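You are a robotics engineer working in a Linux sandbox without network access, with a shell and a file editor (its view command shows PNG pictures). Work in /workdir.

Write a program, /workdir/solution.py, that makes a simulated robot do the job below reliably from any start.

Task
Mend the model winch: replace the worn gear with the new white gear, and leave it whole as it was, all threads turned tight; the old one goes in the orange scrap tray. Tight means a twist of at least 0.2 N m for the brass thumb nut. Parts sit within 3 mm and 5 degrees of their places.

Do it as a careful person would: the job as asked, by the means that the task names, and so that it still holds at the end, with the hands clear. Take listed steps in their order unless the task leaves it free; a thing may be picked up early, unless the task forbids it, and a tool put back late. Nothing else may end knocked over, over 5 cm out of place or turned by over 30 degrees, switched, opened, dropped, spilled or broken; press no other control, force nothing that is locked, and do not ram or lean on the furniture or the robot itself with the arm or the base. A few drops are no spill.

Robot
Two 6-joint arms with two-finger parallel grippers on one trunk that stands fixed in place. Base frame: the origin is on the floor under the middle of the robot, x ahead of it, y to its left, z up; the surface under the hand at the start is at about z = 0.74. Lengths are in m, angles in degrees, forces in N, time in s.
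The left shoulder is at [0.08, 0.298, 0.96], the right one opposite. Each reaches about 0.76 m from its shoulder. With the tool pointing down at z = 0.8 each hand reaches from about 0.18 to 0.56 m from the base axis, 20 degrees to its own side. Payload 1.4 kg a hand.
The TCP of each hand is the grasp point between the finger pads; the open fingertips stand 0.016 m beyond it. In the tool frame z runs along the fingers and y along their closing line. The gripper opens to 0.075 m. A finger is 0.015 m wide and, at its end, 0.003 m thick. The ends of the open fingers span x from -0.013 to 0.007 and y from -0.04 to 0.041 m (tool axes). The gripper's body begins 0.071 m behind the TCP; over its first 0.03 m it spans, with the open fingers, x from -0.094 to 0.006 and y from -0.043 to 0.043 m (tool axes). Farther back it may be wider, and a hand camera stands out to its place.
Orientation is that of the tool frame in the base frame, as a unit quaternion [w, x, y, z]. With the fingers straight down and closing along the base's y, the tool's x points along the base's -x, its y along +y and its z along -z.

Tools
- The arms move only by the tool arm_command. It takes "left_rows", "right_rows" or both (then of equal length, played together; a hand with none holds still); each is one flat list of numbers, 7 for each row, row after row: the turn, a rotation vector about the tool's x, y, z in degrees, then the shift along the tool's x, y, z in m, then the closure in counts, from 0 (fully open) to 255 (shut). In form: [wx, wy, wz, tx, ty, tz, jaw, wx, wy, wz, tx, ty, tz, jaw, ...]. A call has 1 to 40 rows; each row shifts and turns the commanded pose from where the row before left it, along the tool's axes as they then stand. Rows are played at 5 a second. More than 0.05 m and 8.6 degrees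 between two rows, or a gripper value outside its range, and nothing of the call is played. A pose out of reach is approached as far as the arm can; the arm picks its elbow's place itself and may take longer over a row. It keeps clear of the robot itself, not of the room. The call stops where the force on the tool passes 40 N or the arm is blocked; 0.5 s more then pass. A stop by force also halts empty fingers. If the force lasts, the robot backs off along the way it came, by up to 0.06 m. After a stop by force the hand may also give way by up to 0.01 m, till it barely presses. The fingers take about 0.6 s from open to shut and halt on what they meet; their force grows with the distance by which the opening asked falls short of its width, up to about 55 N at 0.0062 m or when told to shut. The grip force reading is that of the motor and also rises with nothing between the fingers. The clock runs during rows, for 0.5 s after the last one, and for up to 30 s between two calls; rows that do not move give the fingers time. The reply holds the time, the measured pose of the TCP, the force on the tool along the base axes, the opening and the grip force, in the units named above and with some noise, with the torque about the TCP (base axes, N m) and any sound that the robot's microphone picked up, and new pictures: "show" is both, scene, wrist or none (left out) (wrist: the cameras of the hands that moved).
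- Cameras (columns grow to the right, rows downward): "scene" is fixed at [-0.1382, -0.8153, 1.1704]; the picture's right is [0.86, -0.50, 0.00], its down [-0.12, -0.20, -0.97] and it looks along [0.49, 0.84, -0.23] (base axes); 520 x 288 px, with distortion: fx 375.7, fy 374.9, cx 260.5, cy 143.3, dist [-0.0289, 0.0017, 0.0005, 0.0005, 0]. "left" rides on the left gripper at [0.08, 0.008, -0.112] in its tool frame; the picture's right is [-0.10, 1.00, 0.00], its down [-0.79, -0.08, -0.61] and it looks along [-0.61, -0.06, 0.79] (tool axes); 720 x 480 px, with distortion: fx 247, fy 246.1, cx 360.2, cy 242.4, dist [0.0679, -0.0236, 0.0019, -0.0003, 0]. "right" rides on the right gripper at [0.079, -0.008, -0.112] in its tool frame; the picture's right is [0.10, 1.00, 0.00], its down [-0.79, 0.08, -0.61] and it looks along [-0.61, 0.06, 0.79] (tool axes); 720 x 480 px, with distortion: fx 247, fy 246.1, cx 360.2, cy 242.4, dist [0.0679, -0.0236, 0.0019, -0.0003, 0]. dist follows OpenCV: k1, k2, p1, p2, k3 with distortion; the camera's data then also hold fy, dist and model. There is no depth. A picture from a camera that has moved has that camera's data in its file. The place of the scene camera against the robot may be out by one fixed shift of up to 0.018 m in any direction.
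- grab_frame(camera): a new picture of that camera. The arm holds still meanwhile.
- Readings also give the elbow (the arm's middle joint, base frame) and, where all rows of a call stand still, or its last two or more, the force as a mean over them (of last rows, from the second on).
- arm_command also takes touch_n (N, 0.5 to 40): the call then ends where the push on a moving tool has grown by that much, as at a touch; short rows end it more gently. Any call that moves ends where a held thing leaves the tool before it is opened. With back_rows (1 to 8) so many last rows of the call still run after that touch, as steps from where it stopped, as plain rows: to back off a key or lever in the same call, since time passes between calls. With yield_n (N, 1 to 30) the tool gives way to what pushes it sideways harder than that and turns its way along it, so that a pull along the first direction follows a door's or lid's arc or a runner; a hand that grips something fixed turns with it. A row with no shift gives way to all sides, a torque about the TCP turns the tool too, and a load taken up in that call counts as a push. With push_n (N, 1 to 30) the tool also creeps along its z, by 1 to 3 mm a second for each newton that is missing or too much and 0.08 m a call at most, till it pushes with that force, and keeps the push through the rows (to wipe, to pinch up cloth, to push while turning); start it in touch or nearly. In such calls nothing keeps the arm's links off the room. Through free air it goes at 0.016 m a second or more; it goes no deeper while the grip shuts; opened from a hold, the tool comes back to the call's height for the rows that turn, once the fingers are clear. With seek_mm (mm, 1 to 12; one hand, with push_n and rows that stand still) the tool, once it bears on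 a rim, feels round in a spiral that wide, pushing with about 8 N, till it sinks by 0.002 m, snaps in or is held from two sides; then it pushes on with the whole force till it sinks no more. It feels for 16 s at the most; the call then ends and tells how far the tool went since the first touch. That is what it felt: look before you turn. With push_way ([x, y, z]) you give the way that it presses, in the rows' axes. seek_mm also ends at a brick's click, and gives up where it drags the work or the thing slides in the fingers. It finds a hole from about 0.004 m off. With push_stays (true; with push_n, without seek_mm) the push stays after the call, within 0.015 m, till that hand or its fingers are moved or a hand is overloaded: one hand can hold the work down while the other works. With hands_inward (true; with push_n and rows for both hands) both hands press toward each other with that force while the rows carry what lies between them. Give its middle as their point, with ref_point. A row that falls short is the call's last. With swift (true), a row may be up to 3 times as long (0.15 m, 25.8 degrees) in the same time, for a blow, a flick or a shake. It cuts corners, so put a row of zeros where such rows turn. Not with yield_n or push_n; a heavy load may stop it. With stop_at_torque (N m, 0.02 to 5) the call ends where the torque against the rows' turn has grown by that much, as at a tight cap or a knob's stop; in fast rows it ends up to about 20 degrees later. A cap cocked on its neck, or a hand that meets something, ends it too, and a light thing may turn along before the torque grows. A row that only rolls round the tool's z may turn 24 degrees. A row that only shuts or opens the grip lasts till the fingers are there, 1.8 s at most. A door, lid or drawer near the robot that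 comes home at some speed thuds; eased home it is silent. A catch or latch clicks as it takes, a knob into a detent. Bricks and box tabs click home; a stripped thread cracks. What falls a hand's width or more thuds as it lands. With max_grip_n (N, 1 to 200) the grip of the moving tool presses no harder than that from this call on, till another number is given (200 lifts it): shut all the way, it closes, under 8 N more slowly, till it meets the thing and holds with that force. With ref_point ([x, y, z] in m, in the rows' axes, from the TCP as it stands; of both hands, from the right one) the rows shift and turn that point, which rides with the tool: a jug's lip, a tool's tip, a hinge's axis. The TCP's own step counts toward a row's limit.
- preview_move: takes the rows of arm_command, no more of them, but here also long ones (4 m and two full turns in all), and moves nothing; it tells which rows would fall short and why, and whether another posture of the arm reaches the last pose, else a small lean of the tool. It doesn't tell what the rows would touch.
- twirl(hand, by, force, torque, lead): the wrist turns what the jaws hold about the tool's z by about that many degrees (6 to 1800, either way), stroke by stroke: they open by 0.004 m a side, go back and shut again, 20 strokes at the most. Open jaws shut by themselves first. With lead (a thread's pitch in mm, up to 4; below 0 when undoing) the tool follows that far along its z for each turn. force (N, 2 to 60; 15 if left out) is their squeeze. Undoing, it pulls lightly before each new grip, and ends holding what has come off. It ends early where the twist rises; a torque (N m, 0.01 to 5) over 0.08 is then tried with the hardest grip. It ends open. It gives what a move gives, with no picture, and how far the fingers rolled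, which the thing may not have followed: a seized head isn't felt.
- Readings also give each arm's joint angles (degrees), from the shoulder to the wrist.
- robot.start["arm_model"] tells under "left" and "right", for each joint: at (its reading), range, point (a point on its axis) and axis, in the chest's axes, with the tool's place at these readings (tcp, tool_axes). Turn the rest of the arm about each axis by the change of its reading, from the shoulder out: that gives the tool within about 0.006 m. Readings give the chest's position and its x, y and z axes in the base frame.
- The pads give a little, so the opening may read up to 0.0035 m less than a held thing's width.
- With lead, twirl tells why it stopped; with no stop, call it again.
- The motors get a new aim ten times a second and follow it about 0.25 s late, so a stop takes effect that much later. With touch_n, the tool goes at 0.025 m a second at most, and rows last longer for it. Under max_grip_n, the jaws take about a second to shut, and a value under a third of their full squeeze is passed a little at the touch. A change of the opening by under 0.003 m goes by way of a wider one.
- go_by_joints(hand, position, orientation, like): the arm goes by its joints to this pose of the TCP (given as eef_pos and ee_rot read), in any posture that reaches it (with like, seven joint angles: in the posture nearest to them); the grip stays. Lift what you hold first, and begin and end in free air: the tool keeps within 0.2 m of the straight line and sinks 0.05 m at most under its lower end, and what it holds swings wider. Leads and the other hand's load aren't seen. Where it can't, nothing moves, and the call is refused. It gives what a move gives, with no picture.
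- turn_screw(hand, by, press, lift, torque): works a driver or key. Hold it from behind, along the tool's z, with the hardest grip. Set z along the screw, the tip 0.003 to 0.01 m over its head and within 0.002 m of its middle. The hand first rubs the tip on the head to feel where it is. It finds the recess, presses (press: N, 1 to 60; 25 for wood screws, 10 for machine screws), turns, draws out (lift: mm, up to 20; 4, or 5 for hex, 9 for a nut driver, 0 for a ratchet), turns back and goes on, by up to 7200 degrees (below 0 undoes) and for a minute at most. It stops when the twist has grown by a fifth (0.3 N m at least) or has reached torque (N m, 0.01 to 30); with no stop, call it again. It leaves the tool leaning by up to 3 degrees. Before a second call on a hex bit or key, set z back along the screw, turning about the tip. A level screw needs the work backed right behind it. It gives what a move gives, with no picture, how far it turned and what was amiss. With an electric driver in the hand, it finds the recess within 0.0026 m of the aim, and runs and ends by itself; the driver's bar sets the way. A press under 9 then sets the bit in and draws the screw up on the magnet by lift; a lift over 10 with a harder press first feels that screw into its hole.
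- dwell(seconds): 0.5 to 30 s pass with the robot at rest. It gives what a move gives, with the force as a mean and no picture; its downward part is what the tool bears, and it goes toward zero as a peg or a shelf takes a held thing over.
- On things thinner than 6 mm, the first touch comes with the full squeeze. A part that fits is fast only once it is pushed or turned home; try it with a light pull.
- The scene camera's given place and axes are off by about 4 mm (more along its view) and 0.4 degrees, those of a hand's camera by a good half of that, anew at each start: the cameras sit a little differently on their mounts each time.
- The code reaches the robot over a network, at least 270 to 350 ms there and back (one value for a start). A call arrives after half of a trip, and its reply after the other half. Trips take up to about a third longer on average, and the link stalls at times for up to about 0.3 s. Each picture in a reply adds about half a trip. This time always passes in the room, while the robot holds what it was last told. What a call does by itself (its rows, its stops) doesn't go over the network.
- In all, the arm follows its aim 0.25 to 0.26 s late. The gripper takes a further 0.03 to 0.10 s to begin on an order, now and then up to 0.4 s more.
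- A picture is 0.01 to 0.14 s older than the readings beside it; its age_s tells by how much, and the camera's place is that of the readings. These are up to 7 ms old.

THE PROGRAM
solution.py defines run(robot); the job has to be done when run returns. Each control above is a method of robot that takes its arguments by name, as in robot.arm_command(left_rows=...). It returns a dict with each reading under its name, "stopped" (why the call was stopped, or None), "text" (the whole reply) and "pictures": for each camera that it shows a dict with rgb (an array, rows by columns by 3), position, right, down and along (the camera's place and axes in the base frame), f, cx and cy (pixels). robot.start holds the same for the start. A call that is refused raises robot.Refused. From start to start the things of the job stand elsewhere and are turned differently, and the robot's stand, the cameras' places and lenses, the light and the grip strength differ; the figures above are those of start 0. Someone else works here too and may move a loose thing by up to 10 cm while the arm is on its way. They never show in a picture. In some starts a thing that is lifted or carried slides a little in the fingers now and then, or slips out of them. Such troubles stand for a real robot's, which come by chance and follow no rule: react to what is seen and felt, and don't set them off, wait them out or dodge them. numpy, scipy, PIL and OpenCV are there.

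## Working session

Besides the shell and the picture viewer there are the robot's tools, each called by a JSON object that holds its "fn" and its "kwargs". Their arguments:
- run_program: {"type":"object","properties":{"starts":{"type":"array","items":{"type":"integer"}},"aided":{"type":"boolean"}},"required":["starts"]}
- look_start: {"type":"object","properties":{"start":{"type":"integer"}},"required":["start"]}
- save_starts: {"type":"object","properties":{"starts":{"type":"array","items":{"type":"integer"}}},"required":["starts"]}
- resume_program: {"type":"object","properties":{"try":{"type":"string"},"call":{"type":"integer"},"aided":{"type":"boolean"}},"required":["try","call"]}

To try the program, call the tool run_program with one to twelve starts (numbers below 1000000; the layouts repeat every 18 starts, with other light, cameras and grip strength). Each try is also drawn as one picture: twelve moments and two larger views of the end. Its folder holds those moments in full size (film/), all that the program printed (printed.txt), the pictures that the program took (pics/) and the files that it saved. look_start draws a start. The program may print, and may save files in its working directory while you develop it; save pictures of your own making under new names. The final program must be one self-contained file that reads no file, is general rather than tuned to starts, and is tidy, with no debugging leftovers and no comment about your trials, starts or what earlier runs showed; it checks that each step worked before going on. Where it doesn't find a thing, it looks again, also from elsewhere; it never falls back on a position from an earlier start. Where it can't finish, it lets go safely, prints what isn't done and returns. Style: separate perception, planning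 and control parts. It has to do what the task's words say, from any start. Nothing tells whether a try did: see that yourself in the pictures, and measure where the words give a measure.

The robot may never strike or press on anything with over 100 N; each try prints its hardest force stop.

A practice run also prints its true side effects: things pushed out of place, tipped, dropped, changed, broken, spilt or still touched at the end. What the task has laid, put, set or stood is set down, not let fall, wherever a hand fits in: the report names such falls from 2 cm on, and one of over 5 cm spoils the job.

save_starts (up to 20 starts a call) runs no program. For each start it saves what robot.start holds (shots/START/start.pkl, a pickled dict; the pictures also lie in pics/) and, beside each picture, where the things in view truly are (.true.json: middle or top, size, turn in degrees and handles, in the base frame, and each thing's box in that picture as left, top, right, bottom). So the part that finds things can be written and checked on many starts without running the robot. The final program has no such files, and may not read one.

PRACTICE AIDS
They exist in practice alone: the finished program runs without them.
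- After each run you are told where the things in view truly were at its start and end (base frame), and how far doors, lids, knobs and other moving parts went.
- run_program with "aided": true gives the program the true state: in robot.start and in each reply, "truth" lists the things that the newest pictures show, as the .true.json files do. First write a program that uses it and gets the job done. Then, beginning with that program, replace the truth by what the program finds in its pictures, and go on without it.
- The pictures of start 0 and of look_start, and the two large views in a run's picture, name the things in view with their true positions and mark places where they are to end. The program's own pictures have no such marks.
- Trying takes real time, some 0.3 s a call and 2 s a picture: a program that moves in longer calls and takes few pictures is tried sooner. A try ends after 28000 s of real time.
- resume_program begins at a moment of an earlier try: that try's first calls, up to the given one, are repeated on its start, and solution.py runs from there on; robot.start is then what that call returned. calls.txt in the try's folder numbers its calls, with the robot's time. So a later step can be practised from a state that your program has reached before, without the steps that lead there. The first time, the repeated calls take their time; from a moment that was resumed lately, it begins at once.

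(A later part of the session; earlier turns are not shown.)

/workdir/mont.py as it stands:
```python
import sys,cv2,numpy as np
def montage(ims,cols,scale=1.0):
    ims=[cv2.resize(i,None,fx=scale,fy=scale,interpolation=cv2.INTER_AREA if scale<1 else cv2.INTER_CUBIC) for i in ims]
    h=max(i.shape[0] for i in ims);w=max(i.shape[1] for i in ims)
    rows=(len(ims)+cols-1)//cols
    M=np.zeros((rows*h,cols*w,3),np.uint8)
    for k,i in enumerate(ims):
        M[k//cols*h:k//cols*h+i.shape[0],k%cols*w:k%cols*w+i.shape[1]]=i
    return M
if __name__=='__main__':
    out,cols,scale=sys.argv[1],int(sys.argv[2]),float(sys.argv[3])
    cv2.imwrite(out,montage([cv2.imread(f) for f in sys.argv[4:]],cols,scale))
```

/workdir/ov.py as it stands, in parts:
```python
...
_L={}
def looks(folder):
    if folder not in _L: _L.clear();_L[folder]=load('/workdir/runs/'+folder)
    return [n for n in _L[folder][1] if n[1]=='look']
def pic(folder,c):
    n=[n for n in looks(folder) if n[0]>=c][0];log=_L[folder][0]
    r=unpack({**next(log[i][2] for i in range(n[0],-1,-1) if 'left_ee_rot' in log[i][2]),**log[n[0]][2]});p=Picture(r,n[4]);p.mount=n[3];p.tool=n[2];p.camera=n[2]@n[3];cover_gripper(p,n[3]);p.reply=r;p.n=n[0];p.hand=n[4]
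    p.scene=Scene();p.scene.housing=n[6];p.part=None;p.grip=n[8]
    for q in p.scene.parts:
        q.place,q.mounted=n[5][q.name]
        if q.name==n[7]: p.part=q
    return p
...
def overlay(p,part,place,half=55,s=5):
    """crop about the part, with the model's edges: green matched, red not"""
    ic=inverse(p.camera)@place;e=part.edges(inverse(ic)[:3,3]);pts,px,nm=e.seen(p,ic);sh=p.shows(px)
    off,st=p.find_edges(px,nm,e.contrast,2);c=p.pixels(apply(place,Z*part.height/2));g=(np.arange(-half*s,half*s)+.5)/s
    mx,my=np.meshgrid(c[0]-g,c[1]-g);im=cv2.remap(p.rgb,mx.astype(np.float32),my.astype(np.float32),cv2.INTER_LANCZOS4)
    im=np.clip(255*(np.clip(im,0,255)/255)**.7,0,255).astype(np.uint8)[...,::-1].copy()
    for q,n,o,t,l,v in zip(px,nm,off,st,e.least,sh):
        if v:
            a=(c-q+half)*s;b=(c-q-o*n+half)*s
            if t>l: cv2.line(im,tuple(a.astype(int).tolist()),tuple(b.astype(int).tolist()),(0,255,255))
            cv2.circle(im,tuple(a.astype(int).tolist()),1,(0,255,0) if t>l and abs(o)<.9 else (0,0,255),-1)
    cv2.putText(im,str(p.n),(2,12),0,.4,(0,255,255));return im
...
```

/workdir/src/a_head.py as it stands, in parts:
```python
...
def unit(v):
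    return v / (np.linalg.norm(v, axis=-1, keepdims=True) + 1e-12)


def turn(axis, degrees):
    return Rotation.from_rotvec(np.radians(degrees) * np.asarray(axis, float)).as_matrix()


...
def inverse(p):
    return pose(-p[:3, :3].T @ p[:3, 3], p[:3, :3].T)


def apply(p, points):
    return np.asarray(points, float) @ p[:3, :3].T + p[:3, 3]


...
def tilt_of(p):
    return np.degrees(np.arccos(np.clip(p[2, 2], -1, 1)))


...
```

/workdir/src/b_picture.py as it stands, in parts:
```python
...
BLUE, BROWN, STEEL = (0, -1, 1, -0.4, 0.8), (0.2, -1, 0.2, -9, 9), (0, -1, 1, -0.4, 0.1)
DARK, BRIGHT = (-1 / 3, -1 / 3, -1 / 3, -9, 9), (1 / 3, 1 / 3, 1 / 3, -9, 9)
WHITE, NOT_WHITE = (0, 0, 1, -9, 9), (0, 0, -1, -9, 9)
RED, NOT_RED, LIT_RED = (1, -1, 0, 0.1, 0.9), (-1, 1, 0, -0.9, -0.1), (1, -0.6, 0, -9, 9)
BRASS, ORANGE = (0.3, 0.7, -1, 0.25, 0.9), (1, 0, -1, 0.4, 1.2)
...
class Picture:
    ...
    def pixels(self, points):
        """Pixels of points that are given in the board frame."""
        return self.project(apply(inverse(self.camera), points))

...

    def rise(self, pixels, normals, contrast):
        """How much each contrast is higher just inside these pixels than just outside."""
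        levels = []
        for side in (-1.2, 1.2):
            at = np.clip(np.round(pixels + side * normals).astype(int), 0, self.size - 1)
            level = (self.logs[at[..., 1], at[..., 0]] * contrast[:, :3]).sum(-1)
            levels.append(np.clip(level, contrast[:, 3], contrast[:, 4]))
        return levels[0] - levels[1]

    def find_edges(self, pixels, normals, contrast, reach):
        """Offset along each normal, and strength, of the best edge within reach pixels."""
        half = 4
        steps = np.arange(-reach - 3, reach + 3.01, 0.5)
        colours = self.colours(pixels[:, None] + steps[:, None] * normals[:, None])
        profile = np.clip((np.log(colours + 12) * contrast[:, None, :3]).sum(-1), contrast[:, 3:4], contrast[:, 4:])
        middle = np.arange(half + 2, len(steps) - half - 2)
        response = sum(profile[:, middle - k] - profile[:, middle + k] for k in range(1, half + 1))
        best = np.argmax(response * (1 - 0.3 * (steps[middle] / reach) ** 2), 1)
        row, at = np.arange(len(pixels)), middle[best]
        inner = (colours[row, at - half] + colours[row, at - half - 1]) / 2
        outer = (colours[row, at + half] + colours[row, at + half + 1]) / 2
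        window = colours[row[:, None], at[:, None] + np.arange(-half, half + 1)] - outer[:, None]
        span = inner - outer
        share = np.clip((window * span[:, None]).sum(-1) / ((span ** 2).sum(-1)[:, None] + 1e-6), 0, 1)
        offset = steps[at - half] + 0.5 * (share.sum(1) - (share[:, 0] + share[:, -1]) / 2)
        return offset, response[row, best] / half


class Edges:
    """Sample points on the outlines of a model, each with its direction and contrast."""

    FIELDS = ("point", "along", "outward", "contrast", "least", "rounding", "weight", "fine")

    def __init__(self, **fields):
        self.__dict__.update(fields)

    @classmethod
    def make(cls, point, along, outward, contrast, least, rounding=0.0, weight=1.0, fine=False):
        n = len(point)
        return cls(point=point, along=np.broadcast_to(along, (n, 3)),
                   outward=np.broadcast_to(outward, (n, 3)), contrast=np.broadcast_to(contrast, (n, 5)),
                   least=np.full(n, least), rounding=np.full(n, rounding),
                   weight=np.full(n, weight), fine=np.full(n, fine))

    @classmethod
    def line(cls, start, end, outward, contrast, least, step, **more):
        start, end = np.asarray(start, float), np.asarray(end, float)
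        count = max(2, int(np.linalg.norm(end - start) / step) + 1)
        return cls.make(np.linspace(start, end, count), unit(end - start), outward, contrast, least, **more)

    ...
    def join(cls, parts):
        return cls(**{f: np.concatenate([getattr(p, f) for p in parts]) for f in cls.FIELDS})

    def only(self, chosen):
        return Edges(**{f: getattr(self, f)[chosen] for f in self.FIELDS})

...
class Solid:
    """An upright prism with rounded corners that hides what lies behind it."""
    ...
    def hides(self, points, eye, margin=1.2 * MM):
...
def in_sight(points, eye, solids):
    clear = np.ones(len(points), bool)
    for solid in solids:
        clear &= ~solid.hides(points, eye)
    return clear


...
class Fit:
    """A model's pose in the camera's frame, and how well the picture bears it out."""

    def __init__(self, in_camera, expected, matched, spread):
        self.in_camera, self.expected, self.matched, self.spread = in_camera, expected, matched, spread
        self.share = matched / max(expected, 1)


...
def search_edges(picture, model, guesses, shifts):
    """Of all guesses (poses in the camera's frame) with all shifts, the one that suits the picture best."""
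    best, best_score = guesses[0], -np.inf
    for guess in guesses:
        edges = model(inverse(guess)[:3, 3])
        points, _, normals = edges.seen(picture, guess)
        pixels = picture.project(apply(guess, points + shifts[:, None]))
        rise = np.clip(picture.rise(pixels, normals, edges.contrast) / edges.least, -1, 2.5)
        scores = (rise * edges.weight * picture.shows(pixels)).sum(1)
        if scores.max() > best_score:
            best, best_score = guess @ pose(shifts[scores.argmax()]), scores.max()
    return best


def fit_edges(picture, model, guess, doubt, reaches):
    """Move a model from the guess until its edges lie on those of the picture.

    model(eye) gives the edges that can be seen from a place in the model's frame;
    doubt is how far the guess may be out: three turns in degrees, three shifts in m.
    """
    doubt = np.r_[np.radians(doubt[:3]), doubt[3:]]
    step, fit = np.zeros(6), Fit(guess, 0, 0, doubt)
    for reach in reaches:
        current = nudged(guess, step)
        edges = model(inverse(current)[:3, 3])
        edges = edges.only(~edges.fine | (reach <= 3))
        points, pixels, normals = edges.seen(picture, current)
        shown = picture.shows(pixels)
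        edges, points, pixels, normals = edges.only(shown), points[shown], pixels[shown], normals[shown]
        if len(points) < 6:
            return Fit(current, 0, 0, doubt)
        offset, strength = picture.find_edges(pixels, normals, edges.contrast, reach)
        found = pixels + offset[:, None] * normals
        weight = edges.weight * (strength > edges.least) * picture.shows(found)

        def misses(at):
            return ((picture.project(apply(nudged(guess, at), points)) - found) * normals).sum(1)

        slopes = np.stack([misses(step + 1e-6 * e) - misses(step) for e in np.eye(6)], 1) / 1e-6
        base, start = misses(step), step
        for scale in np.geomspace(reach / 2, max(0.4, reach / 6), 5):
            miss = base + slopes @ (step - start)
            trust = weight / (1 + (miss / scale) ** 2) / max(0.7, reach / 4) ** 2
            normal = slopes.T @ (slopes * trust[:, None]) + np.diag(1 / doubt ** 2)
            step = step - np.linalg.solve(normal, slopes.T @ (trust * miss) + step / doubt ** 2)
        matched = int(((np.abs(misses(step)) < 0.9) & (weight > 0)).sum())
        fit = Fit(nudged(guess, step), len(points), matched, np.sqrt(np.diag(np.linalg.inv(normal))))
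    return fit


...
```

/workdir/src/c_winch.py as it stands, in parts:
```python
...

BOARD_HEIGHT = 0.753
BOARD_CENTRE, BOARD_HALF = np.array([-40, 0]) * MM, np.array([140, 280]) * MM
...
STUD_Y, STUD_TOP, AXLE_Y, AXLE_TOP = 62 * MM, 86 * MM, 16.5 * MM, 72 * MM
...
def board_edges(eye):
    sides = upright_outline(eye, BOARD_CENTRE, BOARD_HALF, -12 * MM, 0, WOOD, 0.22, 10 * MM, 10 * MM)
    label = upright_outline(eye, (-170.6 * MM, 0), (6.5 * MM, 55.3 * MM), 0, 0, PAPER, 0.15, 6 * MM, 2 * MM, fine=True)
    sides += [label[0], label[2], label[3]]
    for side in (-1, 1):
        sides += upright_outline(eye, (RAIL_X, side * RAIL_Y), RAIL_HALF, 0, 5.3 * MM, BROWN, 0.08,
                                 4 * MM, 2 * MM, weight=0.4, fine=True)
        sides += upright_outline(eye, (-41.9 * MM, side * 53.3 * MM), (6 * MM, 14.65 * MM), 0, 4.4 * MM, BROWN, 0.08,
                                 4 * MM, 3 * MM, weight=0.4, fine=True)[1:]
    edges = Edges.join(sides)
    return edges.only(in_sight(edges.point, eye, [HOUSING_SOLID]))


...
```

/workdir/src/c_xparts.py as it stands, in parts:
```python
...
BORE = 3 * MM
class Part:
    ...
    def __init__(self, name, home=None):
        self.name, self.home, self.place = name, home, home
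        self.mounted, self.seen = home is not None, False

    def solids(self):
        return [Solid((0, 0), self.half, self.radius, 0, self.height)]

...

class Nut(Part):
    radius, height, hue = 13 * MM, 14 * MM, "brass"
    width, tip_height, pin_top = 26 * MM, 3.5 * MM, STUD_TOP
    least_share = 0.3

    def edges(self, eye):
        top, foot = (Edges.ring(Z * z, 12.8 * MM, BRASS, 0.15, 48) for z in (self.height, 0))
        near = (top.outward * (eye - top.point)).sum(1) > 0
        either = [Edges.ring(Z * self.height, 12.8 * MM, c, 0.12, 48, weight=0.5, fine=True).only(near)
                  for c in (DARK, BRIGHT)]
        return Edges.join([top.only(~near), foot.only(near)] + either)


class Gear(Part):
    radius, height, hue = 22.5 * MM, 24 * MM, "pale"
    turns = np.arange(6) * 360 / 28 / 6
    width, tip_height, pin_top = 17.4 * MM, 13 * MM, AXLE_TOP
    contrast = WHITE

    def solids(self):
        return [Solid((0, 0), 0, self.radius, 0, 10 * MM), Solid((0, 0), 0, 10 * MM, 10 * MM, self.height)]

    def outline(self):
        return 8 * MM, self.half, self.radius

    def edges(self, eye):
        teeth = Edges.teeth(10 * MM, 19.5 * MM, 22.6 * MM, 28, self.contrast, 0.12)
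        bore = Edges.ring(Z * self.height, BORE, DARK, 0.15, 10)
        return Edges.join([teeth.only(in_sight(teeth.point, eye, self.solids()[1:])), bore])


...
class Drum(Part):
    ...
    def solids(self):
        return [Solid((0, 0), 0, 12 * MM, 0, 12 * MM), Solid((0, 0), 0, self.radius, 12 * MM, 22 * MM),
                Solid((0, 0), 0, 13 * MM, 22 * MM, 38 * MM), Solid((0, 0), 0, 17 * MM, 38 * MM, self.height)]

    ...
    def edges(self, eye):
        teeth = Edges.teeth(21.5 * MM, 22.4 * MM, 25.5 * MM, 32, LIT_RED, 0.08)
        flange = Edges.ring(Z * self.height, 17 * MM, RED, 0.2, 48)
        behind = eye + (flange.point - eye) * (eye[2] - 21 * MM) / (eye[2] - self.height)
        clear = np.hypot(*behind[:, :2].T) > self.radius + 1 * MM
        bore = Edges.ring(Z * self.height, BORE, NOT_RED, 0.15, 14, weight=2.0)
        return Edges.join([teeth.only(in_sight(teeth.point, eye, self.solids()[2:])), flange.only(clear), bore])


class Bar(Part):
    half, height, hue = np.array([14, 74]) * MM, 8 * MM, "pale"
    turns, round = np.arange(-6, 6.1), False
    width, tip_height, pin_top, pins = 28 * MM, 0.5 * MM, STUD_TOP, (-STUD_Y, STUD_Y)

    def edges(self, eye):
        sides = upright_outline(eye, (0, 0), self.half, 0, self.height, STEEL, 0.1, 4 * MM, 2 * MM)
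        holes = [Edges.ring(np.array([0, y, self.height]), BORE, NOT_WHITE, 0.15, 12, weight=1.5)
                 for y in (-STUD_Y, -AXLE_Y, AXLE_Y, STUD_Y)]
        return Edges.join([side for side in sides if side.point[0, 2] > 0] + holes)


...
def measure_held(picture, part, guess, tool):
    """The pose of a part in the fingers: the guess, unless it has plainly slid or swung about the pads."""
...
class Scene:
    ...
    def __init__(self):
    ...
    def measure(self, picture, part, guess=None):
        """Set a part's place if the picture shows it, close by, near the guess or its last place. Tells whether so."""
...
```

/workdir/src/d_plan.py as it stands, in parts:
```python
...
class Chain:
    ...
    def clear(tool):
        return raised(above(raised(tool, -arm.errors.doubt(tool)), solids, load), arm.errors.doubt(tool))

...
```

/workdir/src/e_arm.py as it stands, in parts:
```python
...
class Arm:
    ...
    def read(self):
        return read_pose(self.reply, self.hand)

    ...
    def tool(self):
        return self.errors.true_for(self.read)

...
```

View /workdir/v/a.png

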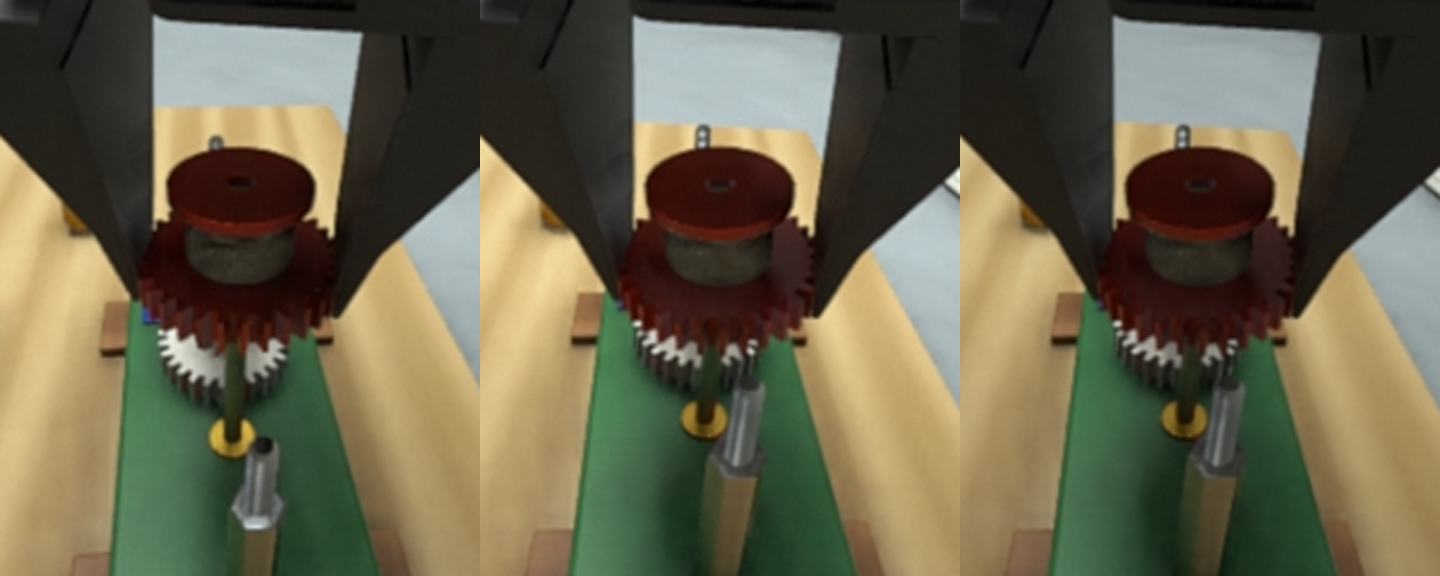

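```bash
cd /workdir; cp -r src old/src_015; python - <<'E'
import re
def sub(f,a,b,n=1):
    s=open(f).read();assert s.count(a)>=1,(f,a);open(f,'w').write(s.replace(a,b) if n==0 else s.replace(a,b,n))
f='src/b_picture.py'
sub(f,'''    def rise(self, pixels, normals, contrast):
        """How much each contrast is higher just inside these pixels than just outside."""
        levels = []
''','''    def rise(self, pixels, normals, edges):
        """How much the contrast of each edge is higher just inside these pixels than just outside."""
        levels, contrast = [], edges.contrast
''')
sub(f,'''        return levels[0] - levels[1]
''','''        return np.where(edges.either, np.abs(levels[0] - levels[1]), levels[0] - levels[1])
''')
sub(f,'''    def find_edges(self, pixels, normals, contrast, reach):
        """Offset along each normal, and strength, of the best edge within reach pixels."""
        half = 4
''','''    def find_edges(self, pixels, normals, edges, reach):
        """Offset along each normal, and strength, of the best edge within reach pixels."""
        half, contrast = 4, edges.contrast
''')
sub(f,'''        best = np.argmax(response *''','''        response = np.where(edges.either[:, None], np.abs(response), response)
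        best = np.argmax(response *''')
sub(f,'''    """Sample points on the outlines of a model, each with its direction and contrast."""

    FIELDS = ("point", "along", "outward", "contrast", "least", "rounding", "weight", "fine")
''','''    """Sample points on the outlines of a model, each with its direction and contrast.

    An edge counts from its least contrast on, with either sign if so marked. A fine edge is sought only
    once the model is nearly in place. One with a rounding is the outline of a rod about its line.
    """

    FIELDS = ("point", "along", "outward", "contrast", "least", "rounding", "weight", "fine", "either")
''')
sub(f,'weight=1.0, fine=False):','weight=1.0, fine=False, either=False):')
sub(f,'weight=np.full(n, weight), fine=np.full(n, fine))','weight=np.full(n, weight), fine=np.full(n, fine), either=np.full(n, either))')
sub(f,'picture.rise(pixels, normals, edges.contrast)','picture.rise(pixels, normals, edges)')
sub(f,'picture.find_edges(pixels, normals, edges.contrast, reach)','picture.find_edges(pixels, normals, edges, reach)')
sub(f,'''DARK, BRIGHT = (-1 / 3, -1 / 3, -1 / 3, -9, 9), (1 / 3, 1 / 3, 1 / 3, -9, 9)
WHITE, NOT_WHITE = (0, 0, 1, -9, 9), (0, 0, -1, -9, 9)
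''','''DARK, DULL = (-1 / 3, -1 / 3, -1 / 3, -9, 9), (-1, 0, 0, -9, 9)
WHITE, NOT_WHITE = (0, 0, 1, -9, 9), (0, 0, -1, -9, 9)
''')
sub(f,'''    def __init__(self, in_camera, expected, matched, spread):
        self.in_camera, self.expected, self.matched, self.spread = in_camera, expected, matched, spread
''','''    def __init__(self, in_camera, expected, matched):
        self.in_camera, self.expected, self.matched = in_camera, expected, matched
''')
sub(f,'Fit(guess, 0, 0, doubt)','Fit(guess, 0, 0)');sub(f,'Fit(current, 0, 0, doubt)','Fit(current, 0, 0)')
sub(f,'len(points), matched, np.sqrt(np.diag(np.linalg.inv(normal))))','len(points), matched)')

f='src/c_winch.py'
sub(f,'BOARD_HEIGHT = 0.753','BOARD_HEIGHT, TABLE = 0.753, -13 * MM')
sub(f,'''    sides += [label[0], label[2], label[3]]
''','''    sides[1].fine = np.abs(sides[1].point[:, 1]) < 70 * MM
    sides += [label[0], label[2], label[3]]
''')

f='src/c_xparts.py'
s=open(f).read()
a=s.index('class Nut(Part)');b=s.index('class Gear(Part)')
s=s[:a]+'''class Nut(Part):
    radius, height, hue = 13 * MM, 14 * MM, "brass"
    width, tip_height, pin_top = 26 * MM, 3.5 * MM, STUD_TOP
    least_share = 0.45

    def edges(self, eye):
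        top, under = (Edges.ring(Z * z, 12.5 * MM, BRASS, 0.12, 48) for z in (self.height, 4 * MM))
        near = (top.outward * (eye - top.point)).sum(1) > 0
        brim = Edges.ring(Z * self.height, 12.3 * MM, DULL, 0.1, 48, either=True)
        bore = Edges.ring(Z * self.height, 2.7 * MM, DULL, 0.1, 10)
        return Edges.join([top.only(~near), under.only(near), brim.only(near), bore])


'''+s[b:]
a=s.index('''        teeth = Edges.teeth(21.5''');b=s.index('class Bar(Part)')
s=s[:a]+'''        wheel, cord, flange = self.solids()[1:]
        toward = unit(eye * (1, 1, 0))
        teeth = Edges.teeth(21.5 * MM, 22.4 * MM, self.radius, 32, LIT_RED, 0.08)
        foot = Edges.ring(Z * cord.bottom, cord.radius, NOT_RED, 0.15, 40)
        flanks = [Edges.line(side * cord.radius + Z * cord.bottom, side * cord.radius + Z * cord.top, side, NOT_RED, 0.15, 2 * MM)
                  for side in (turn(Z, 82) @ toward, turn(Z, -82) @ toward)]
        lower = Edges.join([teeth.only(teeth.point @ toward < 8 * MM), foot.only(foot.outward @ toward > 0.2), *flanks])
        top, brim = (Edges.ring(Z * z, flange.radius, RED, 0.12, 48) for z in (flange.top, flange.bottom))
        behind_top, behind_brim = (eye + (ring.point - eye) * (eye[2] - wheel.top) / (eye[2] - ring.point[:, 2:])
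                                   for ring in (top, brim))
        return Edges.join([lower.only(in_sight(lower.point, eye, [flange])),
                           top.only(np.hypot(*behind_top[:, :2].T) > self.radius + 1 * MM),
                           brim.only((brim.outward @ toward > 0) & cord.hides(behind_brim, eye, margin=-1 * MM)),
                           Edges.ring(Z * self.height, BORE, DULL, 0.12, 14)])


'''+s[b:]
s=s.replace('Solid((0, 0), 0, 13 * MM, 22 * MM, 38 * MM)','Solid((0, 0), 0, 12.7 * MM, 22 * MM, 38 * MM)')
s=s.replace('pins = 28 * MM, 0.5 * MM,','pins = 28 * MM, 1.5 * MM,')
open(f,'w').write(s)
sub('ov.py','p.find_edges(px,nm,e.contrast,2)','p.find_edges(px,nm,e,2)',0)
E
cat > t_held.py <<'E'
exec(open('/workdir/ov.py').read())
# re-measure a part in logged pictures: t_held.py folder partindex call0 call1
_fe=fit_edges;L=[]
def fit_edges(*a):
    f=_fe(*a);L.append('%d/%d'%(f.matched,f.expected));return f
TN={'first thumb nut':'brass thumb nut','second thumb nut':'brass thumb nut','drum':'winch drum','scrap tray':'orange scrap tray'}
def tru(p,part,F):
    O=[np.array([t['centre'][0]+.04,t['centre'][1],.753]) for r in _L[F][0][:60] for t in r[2].get('truth') or [] if t['name']=='winch repair board' and 'centre' in t]
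    c=[(np.array(t['centre'])-O[0]-part.height/2*Z,t) for t in p.reply.get('truth') or [] if t['name']==TN.get(part.name,part.name) and 'centre' in t]
    if not c: return None,None
    return min(c,key=lambda c:np.linalg.norm(c[0]-part.place[:3,3]))
if __name__=='__main__':
  F=sys.argv[1];grip=None;ims=[]
  for c in [n[0] for n in looks(F) if int(sys.argv[3])<=n[0]<=int(sys.argv[4])]:
    p=pic(F,c);part=p.scene.parts[int(sys.argv[2])];L.clear()
    if p.part is part:
        place=measure_held(p,part,p.tool@inverse(grip),p.tool);grip=inverse(place)@p.tool;part.place=place;k='held'
    else:
        k=p.scene.measure(p,part);grip=inverse(part.place)@p.tool
    t,T=tru(p,part,F);ctr=apply(part.place,Z*part.height/2)-Z*part.height/2
    print(c,k,L,(ctr*1e3).round(1),'t%.1f'%tilt_of(part.place),'' if t is None else 'err %s t%d'%(((ctr-t)*1e3).round(1),T['tilt']))
    ims.append(overlay(p,part,part.place,48,3))
  cv2.imwrite('v/a.png',montage(ims[:15],5,1))
E
python t_held.py 015_start0 1 186 223; python t_held.py 015_start17 3 278 304;python t_held.py 015_start17 3 376 432
```

```text
188 True ['69/80'] [ -0.6 -61.9  80.6] t0.0 err [-0.6  0.1  0.6] t0
191 True ['70/80'] [ -0.4 -61.9  80.5] t0.0 err [-0.4  0.1  0.5] t0
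198 True ['71/80'] [ -0.5 -61.9  80.4] t0.0 err [-0.5  0.1  0.4] t0
202 True ['73/80'] [ -0.5 -61.9  80.4] t0.0 err [-0.5  0.1  0.4] t0
204 True ['49/49'] [ -0.5 -61.9  79.8] t0.0 err [-0.5  0.1 -0.2] t0
207 held ['47/49', '48/53'] [ -0.4 -62.1  98.2] t0.3 err [-0.4 -0.1 -0.8] t0
209 held ['35/49', '38/48'] [-129.5 -113.7   53.4] t14.7 err [-0.5 -0.7 -1.6] t15
212 held ['33/49', '33/51'] [-122.8 -118.    24.9] t1.2 err [-0.8 -0.  -1.1] t2
215 held ['48/49', '48/50'] [-118.9 -119.9   14.6] t11.0 err [ 0.1  0.1 -1.4] t11
218 held ['49/49', '49/50'] [-121.7 -117.4   16.1] t12.6 err [-0.7 -0.4 -1.9] t13
223 held ['48/49', '48/49'] [-122.7 -117.6   -0.3] t12.7 err [-0.7 -0.6 -2.3] t13
278 True ['71/115'] [ -0.5 -17.2  24.2] t0.0 err [-0.5 -0.2 -0.3] t0
280 True ['70/81'] [ -0.5 -17.2  24.3] t0.0 err [-0.5 -0.2 -0.2] t0
283 True ['68/89'] [ -0.5 -17.2  24.2] t0.0 err [-0.5 -0.2 -0.3] t0
288 True ['55/86'] [ -0.5 -17.2  24.1] t0.0 err [-0.5 -0.2 -0.4] t0
290 True ['44/54'] [ -0.5 -17.3  24.3] t0.0 err [-0.5 -0.3 -0.2] t0
294 held ['76/83', '76/85'] [ -0.2 -17.8  84.6] t0.3 err [-0.2 -0.8  0.1] t0
296 held ['64/84', '72/89'] [-134.1 -130.2   51.8] t0.7 err [-0.1 -0.2 -0.7] t1
299 held ['59/84', '69/89'] [-134.1 -130.8   23.3] t0.5 err [-0.1  0.2 -1.2] t0
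301 held ['57/85', '66/84'] [-134.2 -129.5   -0.2] t0.3 err [-0.2  0.5 -0.7] t0
304 True ['82/105'] [-135.8 -132.2   -0. ] t0.0 err [-0.8 -2.2 -0.5] t0
376 False ['0/0'] [-136.  -132.3    0. ] t0.0 err [-1.  -2.3 -0.5] t0
378 True ['79/101'] [-135.6 -131.4    0. ] t0.0 err [-0.6 -1.4 -0.5] t0
382 True ['82/105'] [-135.6 -131.8    0. ] t0.0 err [-0.6 -1.8 -0.5] t0
385 True ['80/118'] [-135.4 -130.5    0. ] t0.0 err [-0.4 -0.5 -0.5] t0
387 True ['62/88'] [-135.  -131.1    0. ] t0.0 err [-1.  -0.1 -0.5] t1
389 held ['64/85', '73/91'] [-137.  -132.2   10.8] t0.5 err [-1.   0.8 -0.7] t1
391 held ['69/85', '80/90'] [  0.5 -17.8 101.7] t0.6 err [-1.5 -0.8  0.2] t1
394 held ['71/85', '78/91'] [ -1.  -16.7  78.4] t0.1 err [-1.  -0.7  0.9] t1
401 held ['68/85', '79/91'] [ -0.9 -12.9  74.4] t0.3 err [-0.9 -0.9  0.9] t1
407 held ['71/85', '82/91'] [  0.  -15.1  76. ] t0.3 err [-1.  -0.1  0.5] t1
413 held ['66/86', '74/91'] [ -1.5 -17.4  66.9] t0.5 err [-0.5 -0.4  0.4] t1
419 held ['70/85', '79/92'] [  0.  -15.   75.7] t0.3 err [-1.  -1.   0.2] t1
424 held ['68/85', '78/91'] [  4.  -13.5  73.2] t1.6 err [-1.  -0.5  0.7] t2
424 held ['68/85', '78/91'] [  4.  -13.5  73.2] t1.6 err [-1.  -0.5  0.7] t2
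426 held ['70/85', '78/92'] [  0.1 -15.9  80.4] t0.4 err [-0.9 -0.9  0.9] t1
432 held ['71/85', '77/91'] [ -0.6 -16.   73.7] t0.1 err [-0.6 -1.   0.2] t1
```

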